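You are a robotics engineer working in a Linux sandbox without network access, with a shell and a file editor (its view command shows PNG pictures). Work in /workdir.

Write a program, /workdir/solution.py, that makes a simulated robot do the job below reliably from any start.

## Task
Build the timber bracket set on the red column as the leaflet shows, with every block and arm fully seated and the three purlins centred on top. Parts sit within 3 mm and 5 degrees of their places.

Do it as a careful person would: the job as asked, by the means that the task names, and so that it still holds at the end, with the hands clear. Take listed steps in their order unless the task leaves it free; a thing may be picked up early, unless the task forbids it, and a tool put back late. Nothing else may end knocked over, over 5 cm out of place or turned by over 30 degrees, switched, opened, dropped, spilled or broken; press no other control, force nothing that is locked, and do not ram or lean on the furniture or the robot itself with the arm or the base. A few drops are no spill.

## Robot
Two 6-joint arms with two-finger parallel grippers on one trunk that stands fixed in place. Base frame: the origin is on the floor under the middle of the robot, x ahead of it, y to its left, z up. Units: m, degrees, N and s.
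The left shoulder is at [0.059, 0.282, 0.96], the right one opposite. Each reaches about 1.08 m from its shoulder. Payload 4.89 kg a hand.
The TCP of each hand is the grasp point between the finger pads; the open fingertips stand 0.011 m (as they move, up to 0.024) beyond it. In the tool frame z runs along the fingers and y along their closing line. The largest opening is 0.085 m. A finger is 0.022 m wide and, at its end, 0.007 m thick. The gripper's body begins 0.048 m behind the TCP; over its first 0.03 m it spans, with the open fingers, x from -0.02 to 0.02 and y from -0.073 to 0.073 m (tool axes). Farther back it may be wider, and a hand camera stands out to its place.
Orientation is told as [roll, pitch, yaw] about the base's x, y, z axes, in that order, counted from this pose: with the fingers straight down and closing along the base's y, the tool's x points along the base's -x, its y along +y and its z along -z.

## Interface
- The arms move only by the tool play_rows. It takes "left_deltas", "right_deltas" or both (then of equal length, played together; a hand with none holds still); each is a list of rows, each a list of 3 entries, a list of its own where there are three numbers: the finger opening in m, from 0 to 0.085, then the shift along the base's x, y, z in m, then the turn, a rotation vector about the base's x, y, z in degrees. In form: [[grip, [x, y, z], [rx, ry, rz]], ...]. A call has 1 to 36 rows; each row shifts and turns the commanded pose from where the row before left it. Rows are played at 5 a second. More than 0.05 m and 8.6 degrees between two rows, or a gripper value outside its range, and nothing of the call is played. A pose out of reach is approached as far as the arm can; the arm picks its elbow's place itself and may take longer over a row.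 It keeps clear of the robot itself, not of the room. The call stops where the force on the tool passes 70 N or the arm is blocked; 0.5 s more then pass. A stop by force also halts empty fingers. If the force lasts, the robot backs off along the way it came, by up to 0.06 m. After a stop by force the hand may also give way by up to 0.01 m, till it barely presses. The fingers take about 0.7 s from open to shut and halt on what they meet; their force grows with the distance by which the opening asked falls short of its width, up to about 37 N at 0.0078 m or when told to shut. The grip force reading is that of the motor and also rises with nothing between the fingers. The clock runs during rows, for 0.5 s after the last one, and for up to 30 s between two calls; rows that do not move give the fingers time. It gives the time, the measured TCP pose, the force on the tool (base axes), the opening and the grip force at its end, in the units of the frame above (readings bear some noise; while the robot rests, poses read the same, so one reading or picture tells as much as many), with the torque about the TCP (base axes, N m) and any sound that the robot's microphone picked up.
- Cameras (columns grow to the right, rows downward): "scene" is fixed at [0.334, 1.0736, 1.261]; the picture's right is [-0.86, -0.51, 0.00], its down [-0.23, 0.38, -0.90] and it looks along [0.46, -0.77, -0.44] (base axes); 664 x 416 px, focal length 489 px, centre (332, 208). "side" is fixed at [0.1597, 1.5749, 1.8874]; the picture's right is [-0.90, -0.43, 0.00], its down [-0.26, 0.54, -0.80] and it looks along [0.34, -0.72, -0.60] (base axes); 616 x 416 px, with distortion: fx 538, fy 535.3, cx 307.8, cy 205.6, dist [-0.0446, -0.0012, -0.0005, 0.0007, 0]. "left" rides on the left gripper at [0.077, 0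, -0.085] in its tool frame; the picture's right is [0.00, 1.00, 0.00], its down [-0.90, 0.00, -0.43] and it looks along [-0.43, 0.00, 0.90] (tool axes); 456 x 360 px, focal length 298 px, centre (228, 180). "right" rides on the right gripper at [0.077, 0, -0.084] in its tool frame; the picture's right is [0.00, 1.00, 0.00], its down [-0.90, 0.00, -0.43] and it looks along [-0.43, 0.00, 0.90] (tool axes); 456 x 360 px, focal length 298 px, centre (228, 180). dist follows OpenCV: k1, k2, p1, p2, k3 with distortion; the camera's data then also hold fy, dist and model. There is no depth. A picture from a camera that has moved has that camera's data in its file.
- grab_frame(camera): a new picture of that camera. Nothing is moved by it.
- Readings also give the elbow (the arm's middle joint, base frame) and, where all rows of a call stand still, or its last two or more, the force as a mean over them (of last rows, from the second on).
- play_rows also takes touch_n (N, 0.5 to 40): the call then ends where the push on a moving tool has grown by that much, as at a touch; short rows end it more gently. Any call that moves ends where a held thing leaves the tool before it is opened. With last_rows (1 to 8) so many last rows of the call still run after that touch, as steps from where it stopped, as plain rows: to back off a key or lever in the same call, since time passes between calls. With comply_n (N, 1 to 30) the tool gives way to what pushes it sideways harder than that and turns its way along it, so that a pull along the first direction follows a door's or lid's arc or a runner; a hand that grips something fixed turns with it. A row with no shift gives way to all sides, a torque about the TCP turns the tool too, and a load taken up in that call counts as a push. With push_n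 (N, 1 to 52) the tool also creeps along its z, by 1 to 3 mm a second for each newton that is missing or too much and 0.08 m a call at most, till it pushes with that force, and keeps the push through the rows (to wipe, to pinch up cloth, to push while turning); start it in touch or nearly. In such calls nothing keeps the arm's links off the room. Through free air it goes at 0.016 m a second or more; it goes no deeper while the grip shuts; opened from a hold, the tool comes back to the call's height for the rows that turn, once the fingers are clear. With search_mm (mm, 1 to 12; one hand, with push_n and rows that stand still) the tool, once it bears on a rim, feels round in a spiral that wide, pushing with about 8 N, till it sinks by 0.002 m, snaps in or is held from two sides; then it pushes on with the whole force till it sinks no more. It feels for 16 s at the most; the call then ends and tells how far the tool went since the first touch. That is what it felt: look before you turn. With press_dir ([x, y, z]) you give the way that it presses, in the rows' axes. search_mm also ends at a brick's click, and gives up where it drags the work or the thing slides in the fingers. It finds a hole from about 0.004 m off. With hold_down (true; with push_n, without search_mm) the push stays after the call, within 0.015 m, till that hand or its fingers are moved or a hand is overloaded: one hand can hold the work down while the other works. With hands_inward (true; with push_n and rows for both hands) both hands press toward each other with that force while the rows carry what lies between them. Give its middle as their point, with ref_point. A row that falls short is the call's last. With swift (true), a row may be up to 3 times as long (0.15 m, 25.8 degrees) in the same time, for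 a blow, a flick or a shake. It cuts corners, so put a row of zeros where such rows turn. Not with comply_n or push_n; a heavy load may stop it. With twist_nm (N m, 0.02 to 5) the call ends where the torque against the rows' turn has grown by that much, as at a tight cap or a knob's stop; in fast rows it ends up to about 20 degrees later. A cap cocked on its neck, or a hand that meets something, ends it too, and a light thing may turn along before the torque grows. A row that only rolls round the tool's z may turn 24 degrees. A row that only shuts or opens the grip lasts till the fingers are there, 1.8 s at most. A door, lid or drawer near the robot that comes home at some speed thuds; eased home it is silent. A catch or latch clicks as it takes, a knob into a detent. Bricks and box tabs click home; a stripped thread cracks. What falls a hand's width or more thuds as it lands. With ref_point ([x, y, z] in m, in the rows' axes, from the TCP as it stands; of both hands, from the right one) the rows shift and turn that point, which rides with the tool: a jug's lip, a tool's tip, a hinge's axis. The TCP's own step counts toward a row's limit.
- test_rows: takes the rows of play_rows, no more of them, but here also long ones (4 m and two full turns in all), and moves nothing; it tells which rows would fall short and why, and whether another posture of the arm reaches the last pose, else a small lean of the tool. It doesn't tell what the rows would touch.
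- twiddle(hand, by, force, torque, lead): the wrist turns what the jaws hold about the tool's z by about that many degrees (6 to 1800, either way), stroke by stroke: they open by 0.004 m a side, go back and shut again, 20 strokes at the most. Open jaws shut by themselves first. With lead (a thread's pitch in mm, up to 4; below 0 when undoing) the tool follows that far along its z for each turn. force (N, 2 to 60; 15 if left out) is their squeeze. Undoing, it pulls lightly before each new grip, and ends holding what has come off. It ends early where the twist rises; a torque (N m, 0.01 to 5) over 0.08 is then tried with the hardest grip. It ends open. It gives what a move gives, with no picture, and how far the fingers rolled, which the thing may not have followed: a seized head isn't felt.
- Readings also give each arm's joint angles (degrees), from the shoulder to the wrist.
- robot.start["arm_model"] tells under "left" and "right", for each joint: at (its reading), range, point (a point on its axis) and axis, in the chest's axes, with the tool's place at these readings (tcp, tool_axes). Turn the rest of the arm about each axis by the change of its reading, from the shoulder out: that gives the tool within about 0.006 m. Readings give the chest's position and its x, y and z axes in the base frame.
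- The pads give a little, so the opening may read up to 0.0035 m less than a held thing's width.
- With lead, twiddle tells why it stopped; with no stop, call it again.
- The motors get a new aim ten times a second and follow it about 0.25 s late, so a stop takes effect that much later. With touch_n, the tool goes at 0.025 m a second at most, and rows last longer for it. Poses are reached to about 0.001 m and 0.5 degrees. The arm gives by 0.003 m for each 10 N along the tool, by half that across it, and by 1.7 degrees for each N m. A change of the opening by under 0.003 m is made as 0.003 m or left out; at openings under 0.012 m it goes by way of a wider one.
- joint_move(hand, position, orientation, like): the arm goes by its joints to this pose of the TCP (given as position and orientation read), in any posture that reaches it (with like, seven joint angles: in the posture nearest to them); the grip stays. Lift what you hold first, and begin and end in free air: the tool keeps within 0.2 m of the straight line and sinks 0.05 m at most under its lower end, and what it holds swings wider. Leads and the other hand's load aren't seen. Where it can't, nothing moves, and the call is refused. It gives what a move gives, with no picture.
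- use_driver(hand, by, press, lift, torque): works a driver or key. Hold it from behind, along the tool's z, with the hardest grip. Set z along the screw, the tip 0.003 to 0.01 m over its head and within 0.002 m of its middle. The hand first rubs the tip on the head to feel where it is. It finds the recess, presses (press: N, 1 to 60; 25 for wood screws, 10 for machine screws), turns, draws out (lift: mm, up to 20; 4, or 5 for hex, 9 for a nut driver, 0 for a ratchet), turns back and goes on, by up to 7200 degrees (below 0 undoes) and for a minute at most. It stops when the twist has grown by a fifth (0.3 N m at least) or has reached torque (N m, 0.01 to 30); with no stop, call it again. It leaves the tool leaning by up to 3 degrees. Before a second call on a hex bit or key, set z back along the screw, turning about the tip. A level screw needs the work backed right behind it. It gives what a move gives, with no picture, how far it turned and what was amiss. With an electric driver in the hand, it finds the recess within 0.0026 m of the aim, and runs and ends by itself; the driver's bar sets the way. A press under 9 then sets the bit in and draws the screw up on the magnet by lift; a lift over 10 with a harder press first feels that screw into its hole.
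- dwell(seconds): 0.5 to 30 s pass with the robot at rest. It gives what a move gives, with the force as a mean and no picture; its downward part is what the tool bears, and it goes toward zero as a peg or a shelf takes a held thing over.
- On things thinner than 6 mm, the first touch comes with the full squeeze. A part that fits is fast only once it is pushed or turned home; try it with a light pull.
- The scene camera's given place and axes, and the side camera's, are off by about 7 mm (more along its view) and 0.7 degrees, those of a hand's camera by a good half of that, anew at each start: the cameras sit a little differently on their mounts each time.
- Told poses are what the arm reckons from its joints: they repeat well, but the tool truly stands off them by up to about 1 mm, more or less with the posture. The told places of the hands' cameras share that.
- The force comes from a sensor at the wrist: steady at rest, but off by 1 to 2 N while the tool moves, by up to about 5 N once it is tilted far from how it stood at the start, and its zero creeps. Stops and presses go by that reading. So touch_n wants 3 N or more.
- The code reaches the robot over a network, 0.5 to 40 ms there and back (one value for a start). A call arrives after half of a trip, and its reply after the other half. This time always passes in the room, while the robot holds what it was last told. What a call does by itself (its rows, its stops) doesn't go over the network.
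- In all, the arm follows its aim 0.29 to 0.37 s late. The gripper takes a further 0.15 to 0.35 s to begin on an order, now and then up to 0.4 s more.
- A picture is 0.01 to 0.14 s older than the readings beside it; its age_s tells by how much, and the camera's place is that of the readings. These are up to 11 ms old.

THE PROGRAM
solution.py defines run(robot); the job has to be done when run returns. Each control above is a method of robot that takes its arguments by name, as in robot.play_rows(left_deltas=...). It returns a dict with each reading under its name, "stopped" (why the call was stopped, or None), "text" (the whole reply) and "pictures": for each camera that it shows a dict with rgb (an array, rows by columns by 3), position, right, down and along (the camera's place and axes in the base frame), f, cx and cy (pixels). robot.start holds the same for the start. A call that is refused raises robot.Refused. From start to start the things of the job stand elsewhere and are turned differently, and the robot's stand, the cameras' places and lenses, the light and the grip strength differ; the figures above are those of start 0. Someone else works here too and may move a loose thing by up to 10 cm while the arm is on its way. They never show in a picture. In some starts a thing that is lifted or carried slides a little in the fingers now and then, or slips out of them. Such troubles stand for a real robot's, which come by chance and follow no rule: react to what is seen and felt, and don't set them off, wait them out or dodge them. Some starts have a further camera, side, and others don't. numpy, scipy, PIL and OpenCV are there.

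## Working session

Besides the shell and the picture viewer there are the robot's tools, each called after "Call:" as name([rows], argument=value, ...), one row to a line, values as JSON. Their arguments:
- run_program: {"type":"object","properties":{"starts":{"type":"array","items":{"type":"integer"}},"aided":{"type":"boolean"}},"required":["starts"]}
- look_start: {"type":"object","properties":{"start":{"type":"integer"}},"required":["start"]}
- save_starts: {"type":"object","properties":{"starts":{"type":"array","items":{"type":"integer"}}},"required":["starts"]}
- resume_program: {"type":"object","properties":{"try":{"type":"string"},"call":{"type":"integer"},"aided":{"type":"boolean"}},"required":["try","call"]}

Start 0 reads:
clock: 0.0
left_position: [0.6593, 0.2795, 1.0943]
left_orientation: [0.0, 0.0, 0.0]
left_wrist_force: [0.0, 0.0, 0.0]
left_moment: [0.0, 0.0, 0.0]
left_grip_width: 0.0853
left_grasp_force: 0.0
left_joint angles: [0.6, 15.0, 0.0, 80.0, 95.0, 90.0, 0.6]
left_elbow: [0.1699, 0.412, 1.3709]
right_position: [0.5281, -0.1879, 1.1109]
right_orientation: [0.1, 0.0, -0.1]
right_wrist_force: [0.0, 0.0, 0.0]
right_moment: [0.0, 0.0, 0.0]
right_grip_width: 0.0853
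right_grasp_force: 0.1
right_joint angles: [11.5, 1.9, 0.0, 92.7, 94.7, 90.0, 11.6]
right_elbow: [0.072, -0.41, 1.3849]
chest position: [0.0002, 0.0, 0.9599]
chest axes: [[1.0, -0.0004, 0.0], [0.0004, 1.0, 0.0], [0.0, 0.0, 1.0]]
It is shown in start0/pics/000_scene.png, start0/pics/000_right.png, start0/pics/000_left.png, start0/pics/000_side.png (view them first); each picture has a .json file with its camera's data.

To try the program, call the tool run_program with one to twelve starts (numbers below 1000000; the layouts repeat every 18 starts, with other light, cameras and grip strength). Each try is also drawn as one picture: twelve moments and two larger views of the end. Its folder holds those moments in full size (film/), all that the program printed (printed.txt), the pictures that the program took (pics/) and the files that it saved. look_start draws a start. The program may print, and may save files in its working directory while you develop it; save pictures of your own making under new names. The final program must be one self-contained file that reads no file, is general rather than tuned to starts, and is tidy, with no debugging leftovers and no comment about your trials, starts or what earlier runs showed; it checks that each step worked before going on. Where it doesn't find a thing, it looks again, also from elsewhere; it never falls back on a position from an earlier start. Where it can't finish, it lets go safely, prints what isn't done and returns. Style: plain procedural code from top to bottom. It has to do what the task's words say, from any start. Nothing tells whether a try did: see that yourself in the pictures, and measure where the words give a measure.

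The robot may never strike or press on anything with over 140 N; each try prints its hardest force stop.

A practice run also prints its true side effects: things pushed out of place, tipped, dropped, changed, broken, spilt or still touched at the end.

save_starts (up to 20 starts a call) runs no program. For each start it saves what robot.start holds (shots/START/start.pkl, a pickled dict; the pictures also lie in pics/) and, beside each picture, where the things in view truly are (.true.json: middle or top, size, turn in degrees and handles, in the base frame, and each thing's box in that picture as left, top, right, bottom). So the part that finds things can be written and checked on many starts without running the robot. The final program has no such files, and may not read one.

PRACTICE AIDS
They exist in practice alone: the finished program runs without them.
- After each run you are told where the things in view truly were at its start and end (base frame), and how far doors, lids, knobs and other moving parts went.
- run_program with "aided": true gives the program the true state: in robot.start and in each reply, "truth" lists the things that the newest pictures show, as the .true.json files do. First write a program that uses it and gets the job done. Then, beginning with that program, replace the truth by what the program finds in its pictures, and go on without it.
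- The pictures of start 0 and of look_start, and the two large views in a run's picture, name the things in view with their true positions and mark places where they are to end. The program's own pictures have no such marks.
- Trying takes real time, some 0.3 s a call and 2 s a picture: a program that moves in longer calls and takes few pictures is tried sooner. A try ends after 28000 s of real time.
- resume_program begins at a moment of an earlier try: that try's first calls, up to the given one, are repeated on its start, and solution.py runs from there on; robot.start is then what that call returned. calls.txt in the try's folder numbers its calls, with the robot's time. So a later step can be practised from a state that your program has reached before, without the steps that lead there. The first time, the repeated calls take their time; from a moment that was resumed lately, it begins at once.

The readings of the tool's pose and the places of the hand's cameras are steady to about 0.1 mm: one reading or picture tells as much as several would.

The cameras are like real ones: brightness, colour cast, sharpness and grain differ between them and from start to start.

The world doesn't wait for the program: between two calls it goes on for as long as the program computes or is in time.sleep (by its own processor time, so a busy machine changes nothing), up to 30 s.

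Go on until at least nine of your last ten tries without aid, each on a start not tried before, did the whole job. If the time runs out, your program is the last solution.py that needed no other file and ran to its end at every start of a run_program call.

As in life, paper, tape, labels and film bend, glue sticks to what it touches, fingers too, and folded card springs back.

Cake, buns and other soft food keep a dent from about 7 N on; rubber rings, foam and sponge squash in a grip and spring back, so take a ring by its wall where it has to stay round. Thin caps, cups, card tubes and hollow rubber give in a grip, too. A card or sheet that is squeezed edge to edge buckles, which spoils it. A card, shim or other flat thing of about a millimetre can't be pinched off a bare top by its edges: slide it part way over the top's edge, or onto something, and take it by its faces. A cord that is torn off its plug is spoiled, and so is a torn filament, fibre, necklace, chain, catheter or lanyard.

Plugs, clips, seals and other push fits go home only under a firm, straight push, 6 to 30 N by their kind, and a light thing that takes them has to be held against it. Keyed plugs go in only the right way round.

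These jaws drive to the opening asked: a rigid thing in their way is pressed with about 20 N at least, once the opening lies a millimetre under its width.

```bash
cd /workdir; ls -laR . | head -50; cat start0/pics/*.json; nproc; free -g; python3 -V
```

```text
.:
total 16
drwxr-xr-x  4 agent agent 4096 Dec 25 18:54 .
drwxr-xr-x 22 root  root  4096 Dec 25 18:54 ..
drwxr-xr-x  2 agent agent 4096 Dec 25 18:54 pics
drwxr-xr-x  3 agent agent 4096 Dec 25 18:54 start0

./pics:
total 8
drwxr-xr-x 2 agent agent 4096 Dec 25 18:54 .
drwxr-xr-x 4 agent agent 4096 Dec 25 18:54 ..

./start0:
total 12
drwxr-xr-x 3 agent agent 4096 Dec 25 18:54 .
drwxr-xr-x 4 agent agent 4096 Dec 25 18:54 ..
drwxr-xr-x 2 agent agent 4096 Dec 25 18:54 pics

./start0/pics:
total 1348
drwxr-xr-x 2 agent agent   4096 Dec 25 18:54 .
drwxr-xr-x 3 agent agent   4096 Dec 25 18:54 ..
-rw-r--r-- 1 agent agent    195 Jan  1  1970 000_left.json
-rw-r--r-- 1 agent agent 227071 Jan  1  1970 000_left.png
-rw-r--r-- 1 agent agent    194 Jan  1  1970 000_right.json
-rw-r--r-- 1 agent agent 256659 Jan  1  1970 000_right.png
-rw-r--r-- 1 agent agent    196 Jan  1  1970 000_scene.json
-rw-r--r-- 1 agent agent 451395 Jan  1  1970 000_scene.png
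-rw-r--r-- 1 agent agent    279 Jan  1  1970 000_side.json
-rw-r--r-- 1 agent agent 412091 Jan  1  1970 000_side.png
{"position": [0.5821, 0.2781, 1.1781], "right": [-0.0005, 1.0, 0.0004], "down": [0.9022, 0.0003, 0.4312], "along": [0.4312, 0.0006, -0.9022], "f": 297.8, "cx": 228.0, "cy": 180.0, "age_s": 0.122}{"position": [0.4513, -0.1884, 1.1959], "right": [0.0004, 1.0, 0.0011], "down": [0.902, -0.0009, 0.4318], "along": [0.4318, 0.0008, -0.902], "f": 297.8, "cx": 228.0, "cy": 180.0, "age_s": 0.116}{"position": [0.334, 1.0736, 1.261], "right": [-0.858, -0.5137, 0.0], "down": [-0.2284, 0.3814, -0.8957], "along": [0.4601, -0.7685, -0.4446], "f": 489.2, "cx": 332.0, "cy": 208.0, "age_s": 0.106}{"position": [0.1597, 1.5749, 1.8874], "right": [-0.9022, -0.4313, 0.0], "down": [-0.2592, 0.5421, -0.7993], "along": [0.3448, -0.7211, -0.6009], "f": 538.0, "cx": 307.8, "cy": 205.6, "fy": 535.3, "dist": [-0.0446, -0.0012, -0.0005, 0.0007, 0], "model": "radial", "age_s": 0.117}2
               total        used        free      shared  buff/cache   available
Mem:               3           0           3           0           0           3
Swap:              0           0           0
Python 3.13.15
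```

View /workdir/start0/pics/000_scene.png

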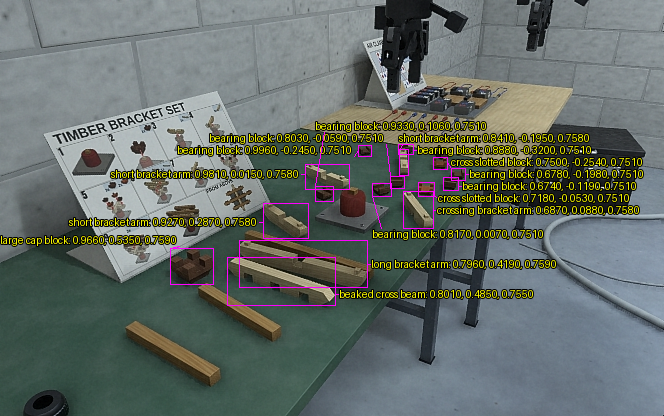

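View /workdir/start0/pics/000_right.png

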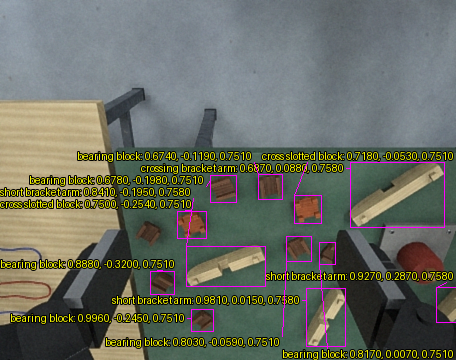

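View /workdir/start0/pics/000_left.png

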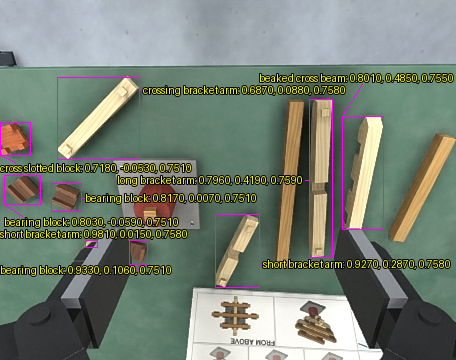

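View /workdir/start0/pics/000_side.png

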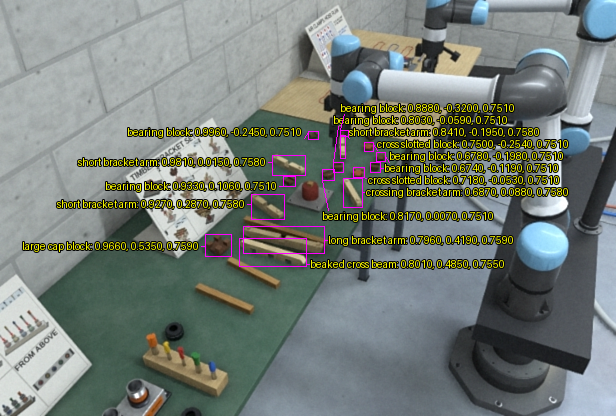

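Call:
save_starts(starts=[0,1,2,3,4,5,6,7,8,9,10,11,12,13,14,15,16,17])

```text
shots/0: start.pkl, pics/000_scene.true.json, pics/000_right.true.json, pics/000_left.true.json, pics/000_side.true.json
shots/1: start.pkl, pics/000_scene.true.json, pics/000_right.true.json, pics/000_left.true.json, pics/000_side.true.json
shots/2: start.pkl, pics/000_scene.true.json, pics/000_right.true.json, pics/000_left.true.json, pics/000_side.true.json
shots/3: start.pkl, pics/000_scene.true.json, pics/000_right.true.json, pics/000_left.true.json, pics/000_side.true.json
shots/4: start.pkl, pics/000_scene.true.json, pics/000_right.true.json, pics/000_left.true.json, pics/000_side.true.json
shots/5: start.pkl, pics/000_scene.true.json, pics/000_right.true.json, pics/000_left.true.json, pics/000_side.true.json
shots/6: start.pkl, pics/000_scene.true.json, pics/000_right.true.json, pics/000_left.true.json, pics/000_side.true.json
shots/7: start.pkl, pics/000_scene.true.json, pics/000_right.true.json, pics/000_left.true.json, pics/000_side.true.json
shots/8: start.pkl, pics/000_scene.true.json, pics/000_right.true.json, pics/000_left.true.json, pics/000_side.true.json
shots/9: start.pkl, pics/000_scene.true.json, pics/000_right.true.json, pics/000_left.true.json, pics/000_side.true.json
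shots/10: start.pkl, pics/000_scene.true.json, pics/000_right.true.json, pics/000_left.true.json, pics/000_side.true.json
shots/11: start.pkl, pics/000_scene.true.json, pics/000_right.true.json, pics/000_left.true.json, pics/000_side.true.json
shots/12: start.pkl, pics/000_scene.true.json, pics/000_right.true.json, pics/000_left.true.json, pics/000_side.true.json
shots/13: start.pkl, pics/000_scene.true.json, pics/000_right.true.json, pics/000_left.true.json, pics/000_side.true.json
shots/14: start.pkl, pics/000_scene.true.json, pics/000_right.true.json, pics/000_left.true.json, pics/000_side.true.json
shots/15: start.pkl, pics/000_scene.true.json, pics/000_right.true.json, pics/000_left.true.json, pics/000_side.true.json
shots/16: start.pkl, pics/000_scene.true.json, pics/000_right.true.json, pics/000_left.true.json, pics/000_side.true.json
shots/17: start.pkl, pics/000_scene.true.json, pics/000_right.true.json, pics/000_left.true.json, pics/000_side.true.json
```

```bash
cd /workdir; ls shots/0 shots/0/pics; cat shots/0/pics/000_scene.true.json; echo; python3 -c "
import pickle
d=pickle.load(open('shots/0/start.pkl','rb'))
for k,v in d.items():
    if k=='pictures':
        for c,p in v.items(): print(c,{a:(b.shape if a=='rgb' else b) for a,b in p.items()})
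    else: print(k,repr(v))
"; pip list 2>/dev/null
```

```text
shots/0:
pics
start.pkl

shots/0/pics:
000_left.json
000_left.png
000_left.true.json
000_right.json
000_right.png
000_right.true.json
000_scene.json
000_scene.png
000_scene.true.json
000_side.json
000_side.png
000_side.true.json
{"time_s": 0.0, "things": [{"name": "large cap block", "centre": [0.966, 0.535, 0.759], "size": [0.056, 0.056, 0.039], "yaw": 172.0, "tilt": 0, "foot_top_z": [0.74, 0.779], "box": [170, 248, 213, 284]}, {"name": "short bracket arm", "centre": [0.927, 0.287, 0.758], "size": [0.154, 0.02, 0.037], "yaw": 158.0, "tilt": 0, "foot_top_z": [0.74, 0.777], "box": [263, 203, 308, 238]}, {"name": "crossing bracket arm", "centre": [0.687, 0.088, 0.758], "size": [0.154, 0.02, 0.037], "yaw": 131.0, "tilt": 0, "foot_top_z": [0.74, 0.777], "box": [403, 191, 433, 228]}, {"name": "cross slotted block", "centre": [0.75, -0.254, 0.751], "size": [0.038, 0.038, 0.023], "yaw": 112.0, "tilt": 0, "foot_top_z": [0.74, 0.763], "box": [433, 157, 447, 169]}, {"name": "cross slotted block", "centre": [0.718, -0.053, 0.751], "size": [0.038, 0.038, 0.023], "yaw": -73.0, "tilt": 0, "foot_top_z": [0.74, 0.763], "box": [418, 182, 434, 196]}, {"name": "bearing block", "centre": [0.674, -0.119, 0.751], "size": [0.034, 0.034, 0.023], "yaw": -169.0, "tilt": 0, "foot_top_z": [0.74, 0.763], "box": [443, 177, 458, 190]}, {"name": "bearing block", "centre": [0.996, -0.245, 0.751], "size": [0.034, 0.034, 0.023], "yaw": 137.0, "tilt": 0, "foot_top_z": [0.74, 0.763], "box": [358, 145, 371, 156]}, {"name": "long bracket arm", "centre": [0.796, 0.419, 0.759], "size": [0.27, 0.02, 0.037], "yaw": 5.0, "tilt": 0, "foot_top_z": [0.74, 0.777], "box": [239, 240, 367, 287]}, {"name": "short bracket arm", "centre": [0.981, 0.015, 0.758],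 "size": [0.154, 0.02, 0.037], "yaw": -16.0, "tilt": 0, "foot_top_z": [0.74, 0.777], "box": [305, 164, 349, 189]}, {"name": "short bracket arm", "centre": [0.841, -0.195, 0.758], "size": [0.154, 0.02, 0.037], "yaw": 115.0, "tilt": 0, "foot_top_z": [0.74, 0.777], "box": [399, 149, 408, 175]}, {"name": "beaked cross beam", "centre": [0.801, 0.485, 0.755], "size": [0.23, 0.02, 0.03], "yaw": 1.0, "tilt": 0, "foot_top_z": [0.74, 0.77], "box": [227, 257, 335, 305]}, {"name": "bearing block", "centre": [0.678, -0.198, 0.751], "size": [0.034, 0.034, 0.023], "yaw": 111.0, "tilt": 0, "foot_top_z": [0.74, 0.763], "box": [451, 168, 465, 180]}, {"name": "bearing block", "centre": [0.803, -0.059, 0.751], "size": [0.034, 0.034, 0.023], "yaw": 31.0, "tilt": 0, "foot_top_z": [0.74, 0.763], "box": [390, 176, 404, 188]}, {"name": "bearing block", "centre": [0.817, 0.007, 0.751], "size": [0.034, 0.034, 0.023], "yaw": -120.0, "tilt": 0, "foot_top_z": [0.74, 0.763], "box": [372, 183, 391, 196]}, {"name": "bearing block", "centre": [0.933, 0.106, 0.751], "size": [0.034, 0.034, 0.023], "yaw": 163.0, "tilt": 0, "foot_top_z": [0.74, 0.763], "box": [315, 186, 333, 201]}, {"name": "bearing block", "centre": [0.888, -0.32, 0.751], "size": [0.034, 0.034, 0.023], "yaw": -128.0, "tilt": 0, "foot_top_z": [0.74, 0.763], "box": [398, 144, 413, 154]}]}
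stopped None
text 'clock: 0.0\nleft_position: [0.6593, 0.2795, 1.0943]\nleft_orientation: [0.0, 0.0, 0.0]\nleft_wrist_force: [0.0, 0.0, 0.0]\nleft_moment: [0.0, 0.0, 0.0]\nleft_grip_width: 0.0853\nleft_grasp_force: 0.0\nleft_joint angles: [0.6, 15.0, 0.0, 80.0, 95.0, 90.0, 0.6]\nleft_elbow: [0.1699, 0.412, 1.3709]\nright_position: [0.5281, -0.1879, 1.1109]\nright_orientation: [0.1, 0.0, -0.1]\nright_wrist_force: [0.0, 0.0, 0.0]\nright_moment: [0.0, 0.0, 0.0]\nright_grip_width: 0.0853\nright_grasp_force: 0.1\nright_joint angles: [11.5, 1.9, 0.0, 92.7, 94.7, 90.0, 11.6]\nright_elbow: [0.072, -0.41, 1.3849]\nchest position: [0.0002, 0.0, 0.9599]\nchest axes: [[1.0, -0.0004, 0.0], [0.0004, 1.0, 0.0], [0.0, 0.0, 1.0]]'
clock 0.0
left_position [0.6593, 0.2795, 1.0943]
left_orientation [0.0, 0.0, 0.0]
left_wrist_force [0.0, 0.0, 0.0]
left_moment [0.0, 0.0, 0.0]
left_grip_width 0.0853
left_grasp_force 0.0
left_joint angles [0.6, 15.0, 0.0, 80.0, 95.0, 90.0, 0.6]
left_elbow [0.1699, 0.412, 1.3709]
right_position [0.5281, -0.1879, 1.1109]
right_orientation [0.1, 0.0, -0.1]
right_wrist_force [0.0, 0.0, 0.0]
right_moment [0.0, 0.0, 0.0]
right_grip_width 0.0853
right_grasp_force 0.1
right_joint angles [11.5, 1.9, 0.0, 92.7, 94.7, 90.0, 11.6]
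right_elbow [0.072, -0.41, 1.3849]
chest position [0.0002, 0.0, 0.9599]
chest axes [[1.0, -0.0004, 0.0], [0.0004, 1.0, 0.0], [0.0, 0.0, 1.0]]
scene {'position': array([0.334 , 1.0736, 1.261 ]), 'right': array([-0.858 , -0.5137,  0.    ]), 'down': array([-0.2284,  0.3814, -0.8957]), 'along': array([ 0.4601, -0.7685, -0.4446]), 'f': 489.2, 'cx': 332.0, 'cy': 208.0, 'age_s': 0.106, 'rgb': (416, 664, 3)}
right {'position': array([ 0.4513, -0.1884,  1.1959]), 'right': array([4.0e-04, 1.0e+00, 1.1e-03]), 'down': array([ 9.020e-01, -9.000e-04,  4.318e-01]), 'along': array([ 4.318e-01,  8.000e-04, -9.020e-01]), 'f': 297.8, 'cx': 228.0, 'cy': 180.0, 'age_s': 0.116, 'rgb': (360, 456, 3)}
left {'position': array([0.5821, 0.2781, 1.1781]), 'right': array([-5.e-04,  1.e+00,  4.e-04]), 'down': array([9.022e-01, 3.000e-04, 4.312e-01]), 'along': array([ 4.312e-01,  6.000e-04, -9.022e-01]), 'f': 297.8, 'cx': 228.0, 'cy': 180.0, 'age_s': 0.122, 'rgb': (360, 456, 3)}
side {'position': array([0.1597, 1.5749, 1.8874]), 'right': array([-0.9022, -0.4313,  0.    ]), 'down': array([-0.2592,  0.5421, -0.7993]), 'along': array([ 0.3448, -0.7211, -0.6009]), 'f': 538.0, 'cx': 307.8, 'cy': 205.6, 'fy': 535.3, 'dist': array([-0.0446, -0.0012, -0.0005,  0.0007,  0.    ]), 'model': 'radial', 'age_s': 0.117, 'rgb': (416, 616, 3)}
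arm_model {'left': {'at': [0.61, 15.01, 0.0, 80.0, 95.0, 90.01, 0.61], 'range': [[-170.0, 170.0], [-95.0, 112.0], [0.0, 0.0], [2.0, 164.0], [-66.0, 273.0], [-170.0, 170.0], [-175.0, 175.0]], 'point': [[0.06, 0.42, 0.0], [0.0585, 0.282, 0.0], [0.0585, 0.282, 0.0], [0.17, 0.4118, 0.4105], [0.5605, 0.4077, 0.3763], [0.5591, 0.2807, 0.3763], [0.6591, 0.2796, 0.2763]], 'axis': [[0.0, 0.0, -1.0], [0.0107, 0.9999, 0.0], [0.0, 0.0, 0.0], [0.0107, 0.9999, 0.0], [-0.0107, -0.9999, 0.0], [0.9999, -0.0107, -0.0001], [0.0001, -0.0002, 1.0]], 'slides': [False, False, False, False, False, False, False], 'tcp': [0.6591, 0.2796, 0.1342], 'tool_axes': [[-1.0, 0.0001, 0.0001], [0.0001, 1.0, 0.0002], [-0.0001, 0.0002, -1.0]]}, 'right': {'at': [11.53, 1.92, 0.0, 92.72, 94.69, 89.96, 11.59], 'range': [[-170.0, 170.0], [-95.0, 112.0], [0.0, 0.0], [2.0, 164.0], [-66.0, 273.0], [-170.0, 170.0], [-175.0, 175.0]], 'point': [[0.06, -0.42, 0.0], [0.0324, -0.2848, 0.0], [0.0324, -0.2848, 0.0], [0.0726, -0.4103, 0.4248], [0.4554, -0.3322, 0.393], [0.43, -0.2077, 0.393], [0.5281, -0.1877, 0.2931]], 'axis': [[0.0, 0.0, 1.0], [-0.1999, 0.9798, 0.0], [0.0, 0.0, 0.0], [-0.1999, 0.9798, 0.0], [0.1999, -0.9798, 0.0], [-0.9798, -0.1999, -0.0008], [0.0007, 0.0009, -1.0]], 'slides': [False, False, False, False, False, False, False], 'tcp': [0.5282, -0.1875, 0.1511], 'tool_axes': [[-1.0, 0.001, -0.0007], [0.001, 1.0, 0.0009], [0.0007, 0.0009, -1.0]]}}
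```

```bash
cd /workdir; mkdir -p dev; python3 -c "
import cv2, scipy, numpy; print(cv2.__version__, scipy.__version__, numpy.__version__)
import pickle, numpy as np
d=pickle.load(open('shots/0/start.pkl','rb'))
im=d['pictures']['scene']['rgb'][:,:,::-1]
cv2.imwrite('dev/a.png',cv2.resize(im[80:400,30:480],None,fx=3.5,fy=3.5,interpolation=cv2.INTER_CUBIC))
im=d['pictures']['left']['rgb'][:,:,::-1]
cv2.imwrite('dev/b.png',cv2.resize(im,None,fx=3,fy=3,interpolation=cv2.INTER_CUBIC))
im=d['pictures']['right']['rgb'][:,:,::-1]
cv2.imwrite('dev/c.png',cv2.resize(im,None,fx=3,fy=3,interpolation=cv2.INTER_CUBIC))
"; which gcc g++ cc clang; python3 -c "import numba"; python3 -c "import matplotlib"; python3 -c "import mujoco"
```

```text
4.12.0 1.16.1 2.3.5which: no gcc in (/usr/local/sbin:/usr/local/bin:/usr/sbin:/usr/bin:/sbin:/bin)
which: no g++ in (/usr/local/sbin:/usr/local/bin:/usr/sbin:/usr/bin:/sbin:/bin)
which: no cc in (/usr/local/sbin:/usr/local/bin:/usr/sbin:/usr/bin:/sbin:/bin)
which: no clang in (/usr/local/sbin:/usr/local/bin:/usr/sbin:/usr/bin:/sbin:/bin)
Traceback (most recent call last):
  File "<string>", line 1, in <module>
    import numba
ModuleNotFoundError: No module named 'numba'
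Traceback (most recent call last):
  File "<string>", line 1, in <module>
    import matplotlib
ModuleNotFoundError: No module named 'matplotlib'
```

View /workdir/dev/a.png

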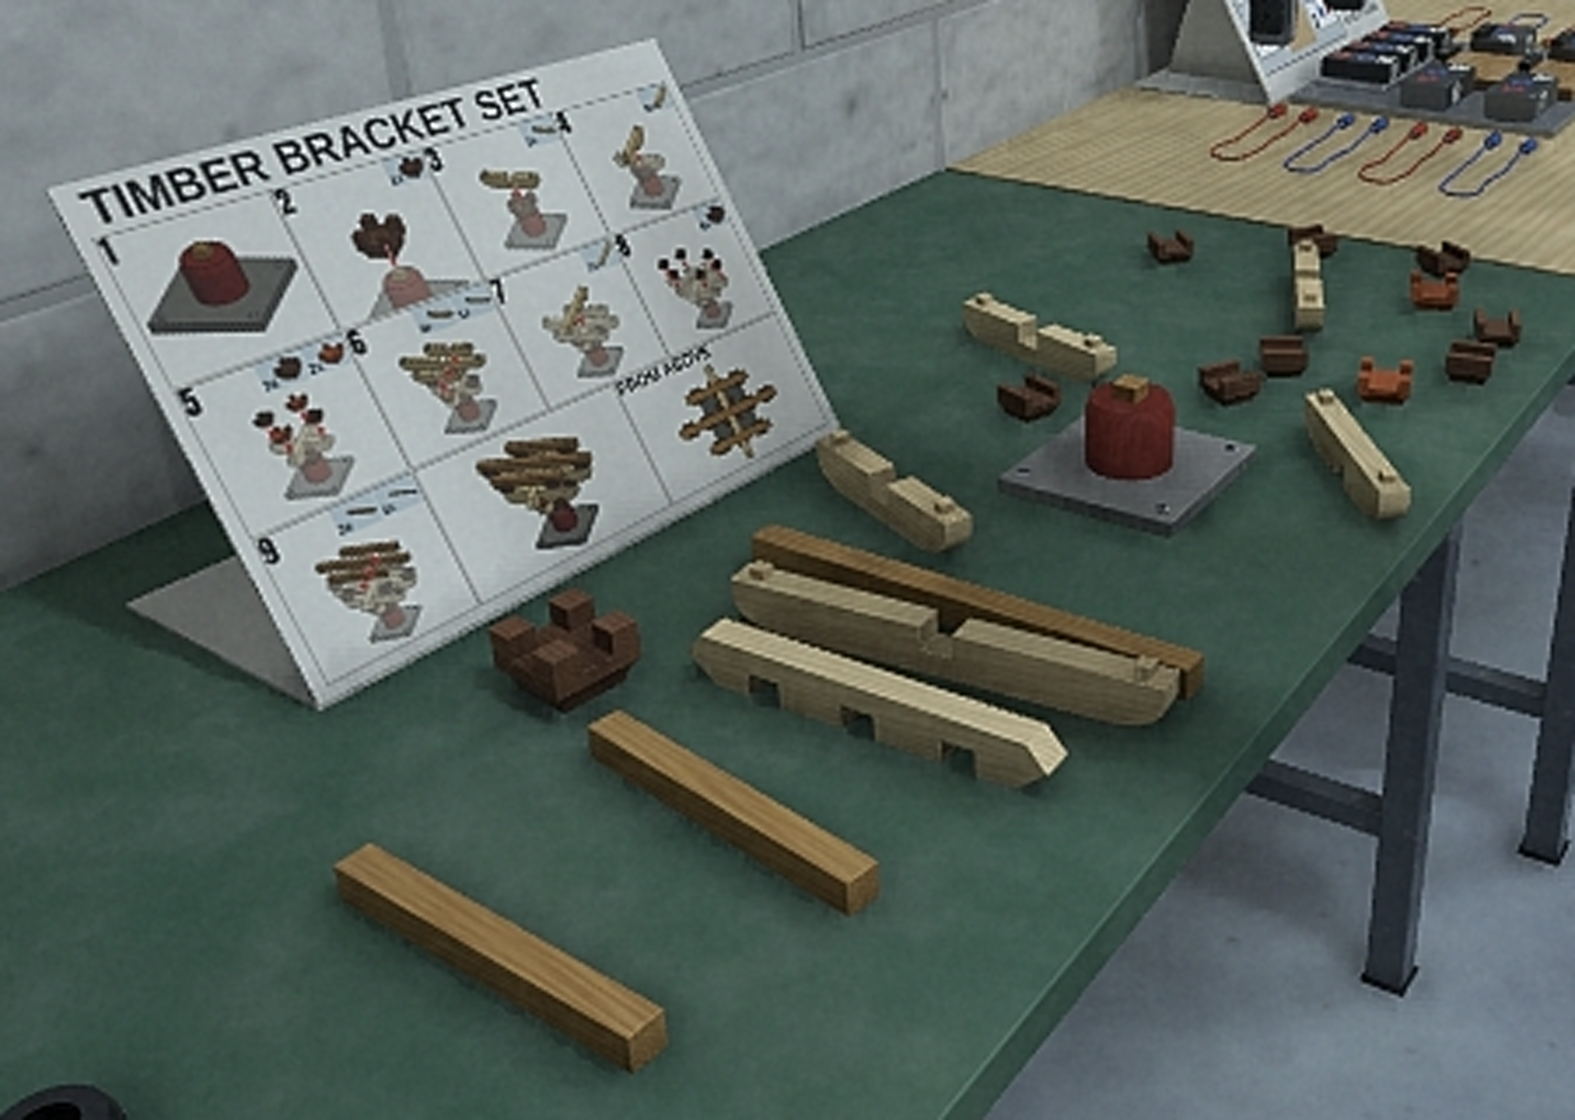

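View /workdir/dev/b.png

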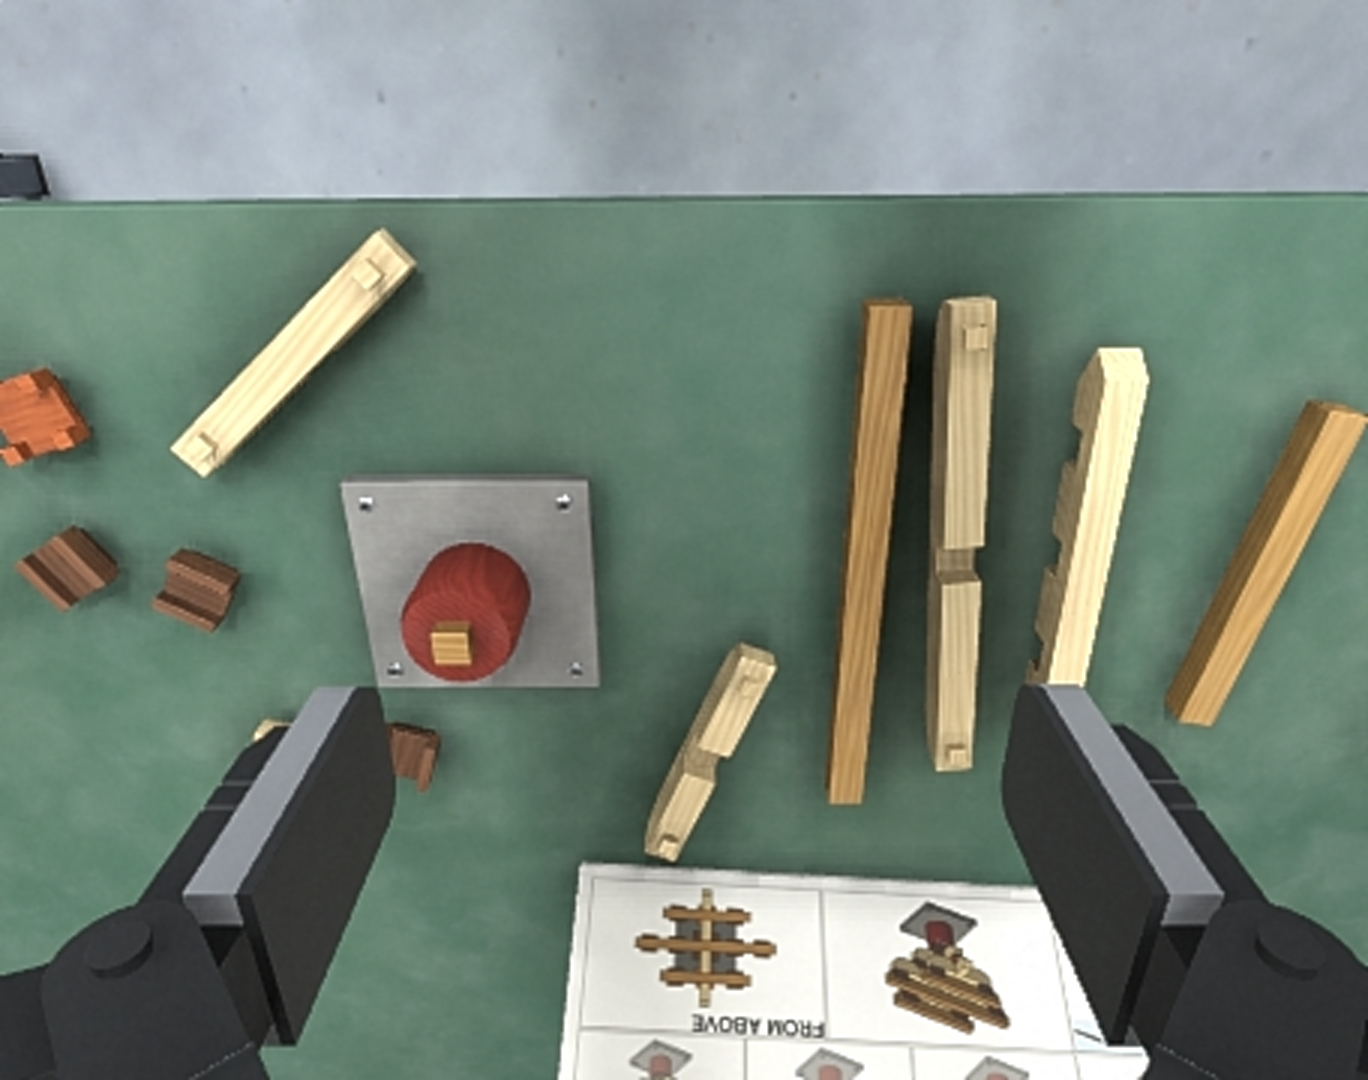

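View /workdir/dev/c.png

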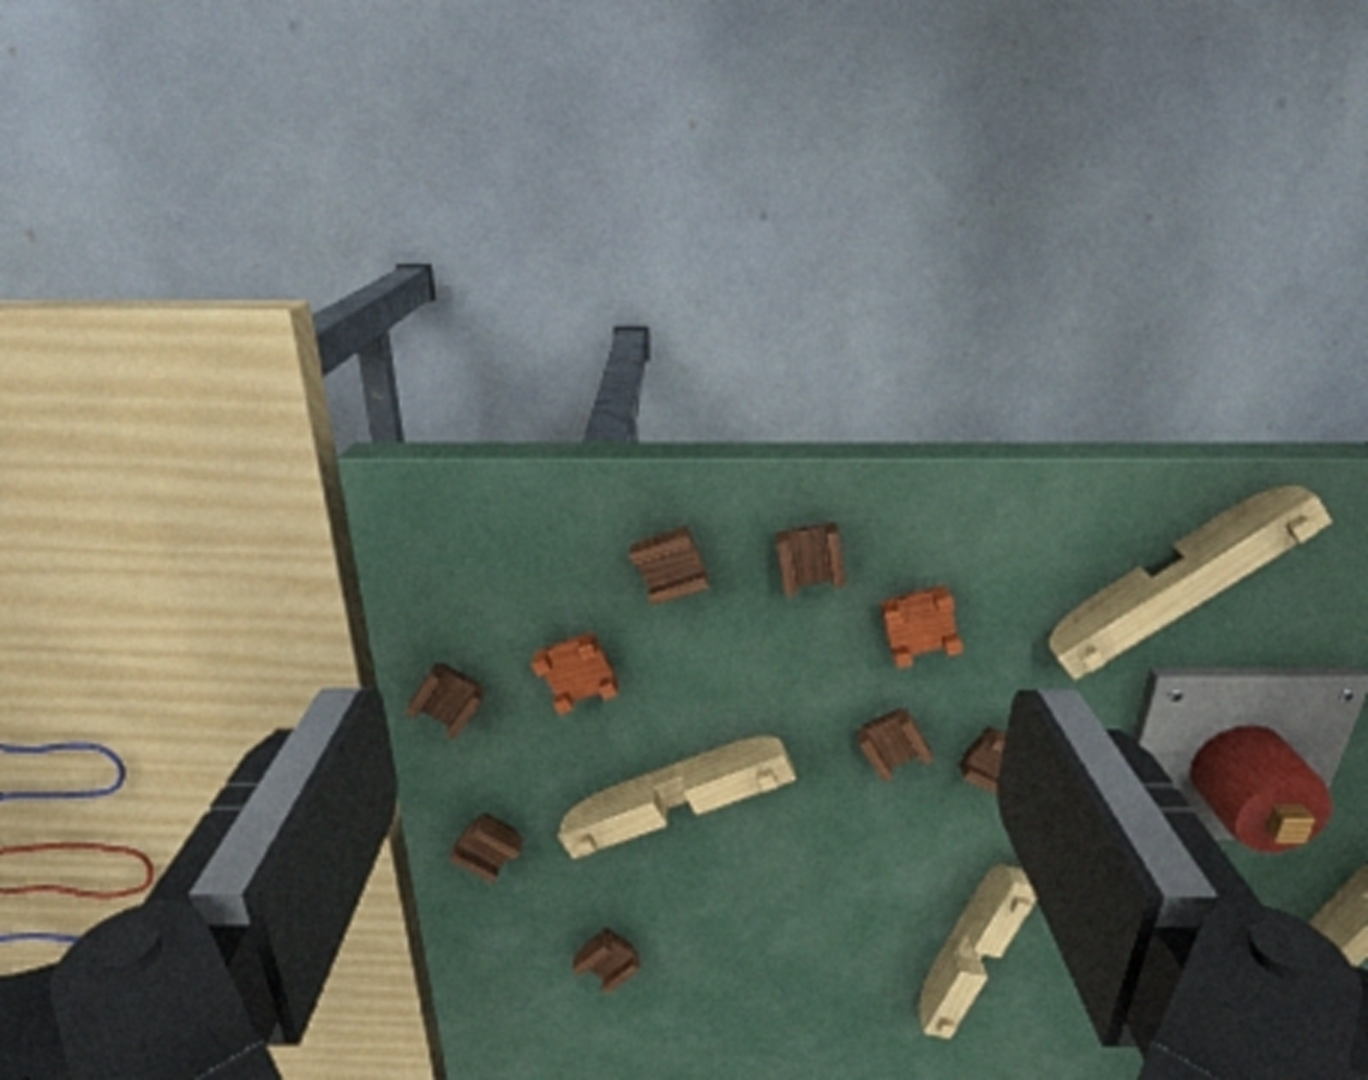

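```bash
cd /workdir; python3 -c "
import cv2, pickle, numpy as np, json
for part in range(3):
    rows=[]
    for s in range(part*6,part*6+6):
        d=pickle.load(open(f'shots/{s}/start.pkl','rb'))
        ims=[cv2.resize(d['pictures'][c]['rgb'][:,:,::-1],None,fx=1,fy=1) for c in ['scene','right','left']]
        ims=[cv2.resize(i,(int(i.shape[1]*300/i.shape[0]),300)) for i in ims]
        r=np.hstack(ims); r=np.ascontiguousarray(r); cv2.putText(r,str(s),(5,25),0,1,(0,255,255),2)
        rows.append(r)
        print(s,[(c,p['rgb'].shape,p['f'],p.get('dist')) for c,p in d['pictures'].items()], d['left_position'],d['right_position'],d['chest position'])
    w=max(r.shape[1] for r in rows)
    rows=[np.pad(r,((0,0),(0,w-r.shape[1]),(0,0))) for r in rows]
    cv2.imwrite(f'dev/all{part}.png',np.vstack(rows))
"
```

```text
0 [('scene', (416, 664, 3), 489.2, None), ('right', (360, 456, 3), 297.8, None), ('left', (360, 456, 3), 297.8, None), ('side', (416, 616, 3), 538.0, array([-0.0446, -0.0012, -0.0005,  0.0007,  0.    ]))] [0.6593, 0.2795, 1.0943] [0.5281, -0.1879, 1.1109] [0.0002, 0.0, 0.9599]
1 [('scene', (416, 664, 3), 563.1, None), ('right', (360, 456, 3), 297.8, None), ('left', (360, 456, 3), 297.8, None), ('side', (416, 616, 3), 482.2, array([-0.0446, -0.0012, -0.0005,  0.0007,  0.    ]))] [0.5367, 0.1624, 1.0367] [0.5272, -0.1905, 1.101] [-0.0002, 0.0, 0.96]
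2 [('scene', (416, 664, 3), 515.6, None), ('right', (360, 456, 3), 297.8, None), ('left', (360, 456, 3), 297.8, None), ('side', (416, 616, 3), 404.4, array([-0.0446, -0.0012, -0.0005,  0.0007,  0.    ]))] [0.664, 0.272, 1.0561] [0.5395, -0.2979, 1.0232] [0.0001, 0.0001, 0.96]
3 [('scene', (416, 664, 3), 571.5, None), ('right', (360, 456, 3), 297.8, None), ('left', (360, 456, 3), 297.8, None), ('side', (416, 616, 3), 538.0, array([-0.0446, -0.0012, -0.0005,  0.0007,  0.    ]))] [0.5207, 0.3323, 1.0359] [0.5474, -0.119, 1.0578] [-0.0001, -0.0001, 0.9599]
4 [('scene', (416, 664, 3), 571.5, None), ('right', (360, 456, 3), 297.8, None), ('left', (360, 456, 3), 297.8, None), ('side', (416, 616, 3), 360.3, array([-0.0446, -0.0012, -0.0005,  0.0007,  0.    ]))] [0.6161, 0.323, 1.1084] [0.5206, -0.2079, 1.056] [-0.0, -0.0001, 0.9599]
5 [('scene', (416, 664, 3), 484.4, None), ('right', (360, 456, 3), 297.8, None), ('left', (360, 456, 3), 297.8, None), ('side', (416, 616, 3), 391.8, array([-0.0446, -0.0012, -0.0005,  0.0007,  0.    ]))] [0.6157, 0.2888, 1.0926] [0.6335, -0.283, 1.0538] [-0.0002, -0.0, 0.96]
6 [('scene', (416, 664, 3), 520.7, None), ('right', (360, 456, 3), 297.8, None), ('left', (360, 456, 3), 297.8, None), ('side', (416, 616, 3), 538.0, array([-0.0446, -0.0012, -0.0005,  0.0007,  0.    ]))] [0.6897, 0.2597, 1.0472] [0.5374, -0.2814, 1.0289] [0.0001, -0.0001, 0.9599]
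7 [('scene', (416, 664, 3), 516.1, None), ('right', (360, 456, 3), 297.8, None), ('left', (360, 456, 3), 297.8, None), ('side', (416, 616, 3), 531.0, array([-0.0446, -0.0012, -0.0005,  0.0007,  0.    ]))] [0.5327, 0.1735, 1.0291] [0.62, -0.4076, 1.1069] [-0.0001, 0.0001, 0.9601]
8 [('scene', (416, 664, 3), 571.5, None), ('right', (360, 456, 3), 297.8, None), ('left', (360, 456, 3), 297.8, None), ('side', (416, 616, 3), 416.1, array([-0.0446, -0.0012, -0.0005,  0.0007,  0.    ]))] [0.6252, 0.1686, 1.0918] [0.5675, -0.3312, 1.0085] [0.0, -0.0001, 0.9599]
9 [('scene', (416, 664, 3), 516.4, None), ('right', (360, 456, 3), 297.8, None), ('left', (360, 456, 3), 297.8, None), ('side', (416, 616, 3), 348.9, array([-0.0446, -0.0012, -0.0005,  0.0007,  0.    ]))] [0.597, 0.2446, 1.0577] [0.5531, -0.2883, 1.007] [-0.0001, -0.0001, 0.96]
10 [('scene', (416, 664, 3), 557.4, None), ('right', (360, 456, 3), 297.8, None), ('left', (360, 456, 3), 297.8, None), ('side', (416, 616, 3), 538.0, array([-0.0446, -0.0012, -0.0005,  0.0007,  0.    ]))] [0.5518, 0.1013, 1.0962] [0.607, -0.3548, 1.0798] [0.0, 0.0001, 0.9601]
11 [('scene', (416, 664, 3), 497.8, None), ('right', (360, 456, 3), 297.8, None), ('left', (360, 456, 3), 297.8, None), ('side', (416, 616, 3), 538.0, array([-0.0446, -0.0012, -0.0005,  0.0007,  0.    ]))] [0.5382, 0.1561, 1.1032] [0.4917, -0.2689, 1.1126] [-0.0001, 0.0001, 0.9602]
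12 [('scene', (416, 664, 3), 527.8, None), ('right', (360, 456, 3), 297.8, None), ('left', (360, 456, 3), 297.8, None), ('side', (416, 616, 3), 350.9, array([-0.0446, -0.0012, -0.0005,  0.0007,  0.    ]))] [0.6159, 0.1997, 1.0599] [0.6255, -0.2859, 1.0384] [0.0001, -0.0, 0.96]
13 [('scene', (416, 664, 3), 571.5, None), ('right', (360, 456, 3), 297.8, None), ('left', (360, 456, 3), 297.8, None), ('side', (416, 616, 3), 497.9, array([-0.0446, -0.0012, -0.0005,  0.0007,  0.    ]))] [0.6704, 0.2839, 1.0574] [0.5907, -0.2166, 1.0774] [0.0, -0.0, 0.9599]
14 [('scene', (416, 664, 3), 489.6, None), ('right', (360, 456, 3), 297.8, None), ('left', (360, 456, 3), 297.8, None), ('side', (416, 616, 3), 538.0, array([-0.0446, -0.0012, -0.0005,  0.0007,  0.    ]))] [0.5479, 0.1192, 1.0475] [0.5174, -0.3221, 1.0131] [-0.0001, -0.0002, 0.96]
15 [('scene', (416, 664, 3), 552.6, None), ('right', (360, 456, 3), 297.8, None), ('left', (360, 456, 3), 297.8, None), ('side', (416, 616, 3), 496.4, array([-0.0446, -0.0012, -0.0005,  0.0007,  0.    ]))] [0.472, 0.0479, 1.1047] [0.6152, -0.4319, 1.0628] [0.0002, -0.0002, 0.96]
16 [('scene', (416, 664, 3), 571.5, None), ('right', (360, 456, 3), 297.8, None), ('left', (360, 456, 3), 297.8, None), ('side', (416, 616, 3), 384.0, array([-0.0446, -0.0012, -0.0005,  0.0007,  0.    ]))] [0.5385, 0.1564, 1.0753] [0.512, -0.2282, 1.1132] [-0.0, 0.0001, 0.9601]
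17 [('scene', (416, 664, 3), 571.5, None), ('right', (360, 456, 3), 297.8, None), ('left', (360, 456, 3), 297.8, None), ('side', (416, 616, 3), 347.9, array([-0.0446, -0.0012, -0.0005,  0.0007,  0.    ]))] [0.5382, 0.1556, 1.0538] [0.641, -0.4351, 1.1142] [-0.0001, 0.0001, 0.9602]
```

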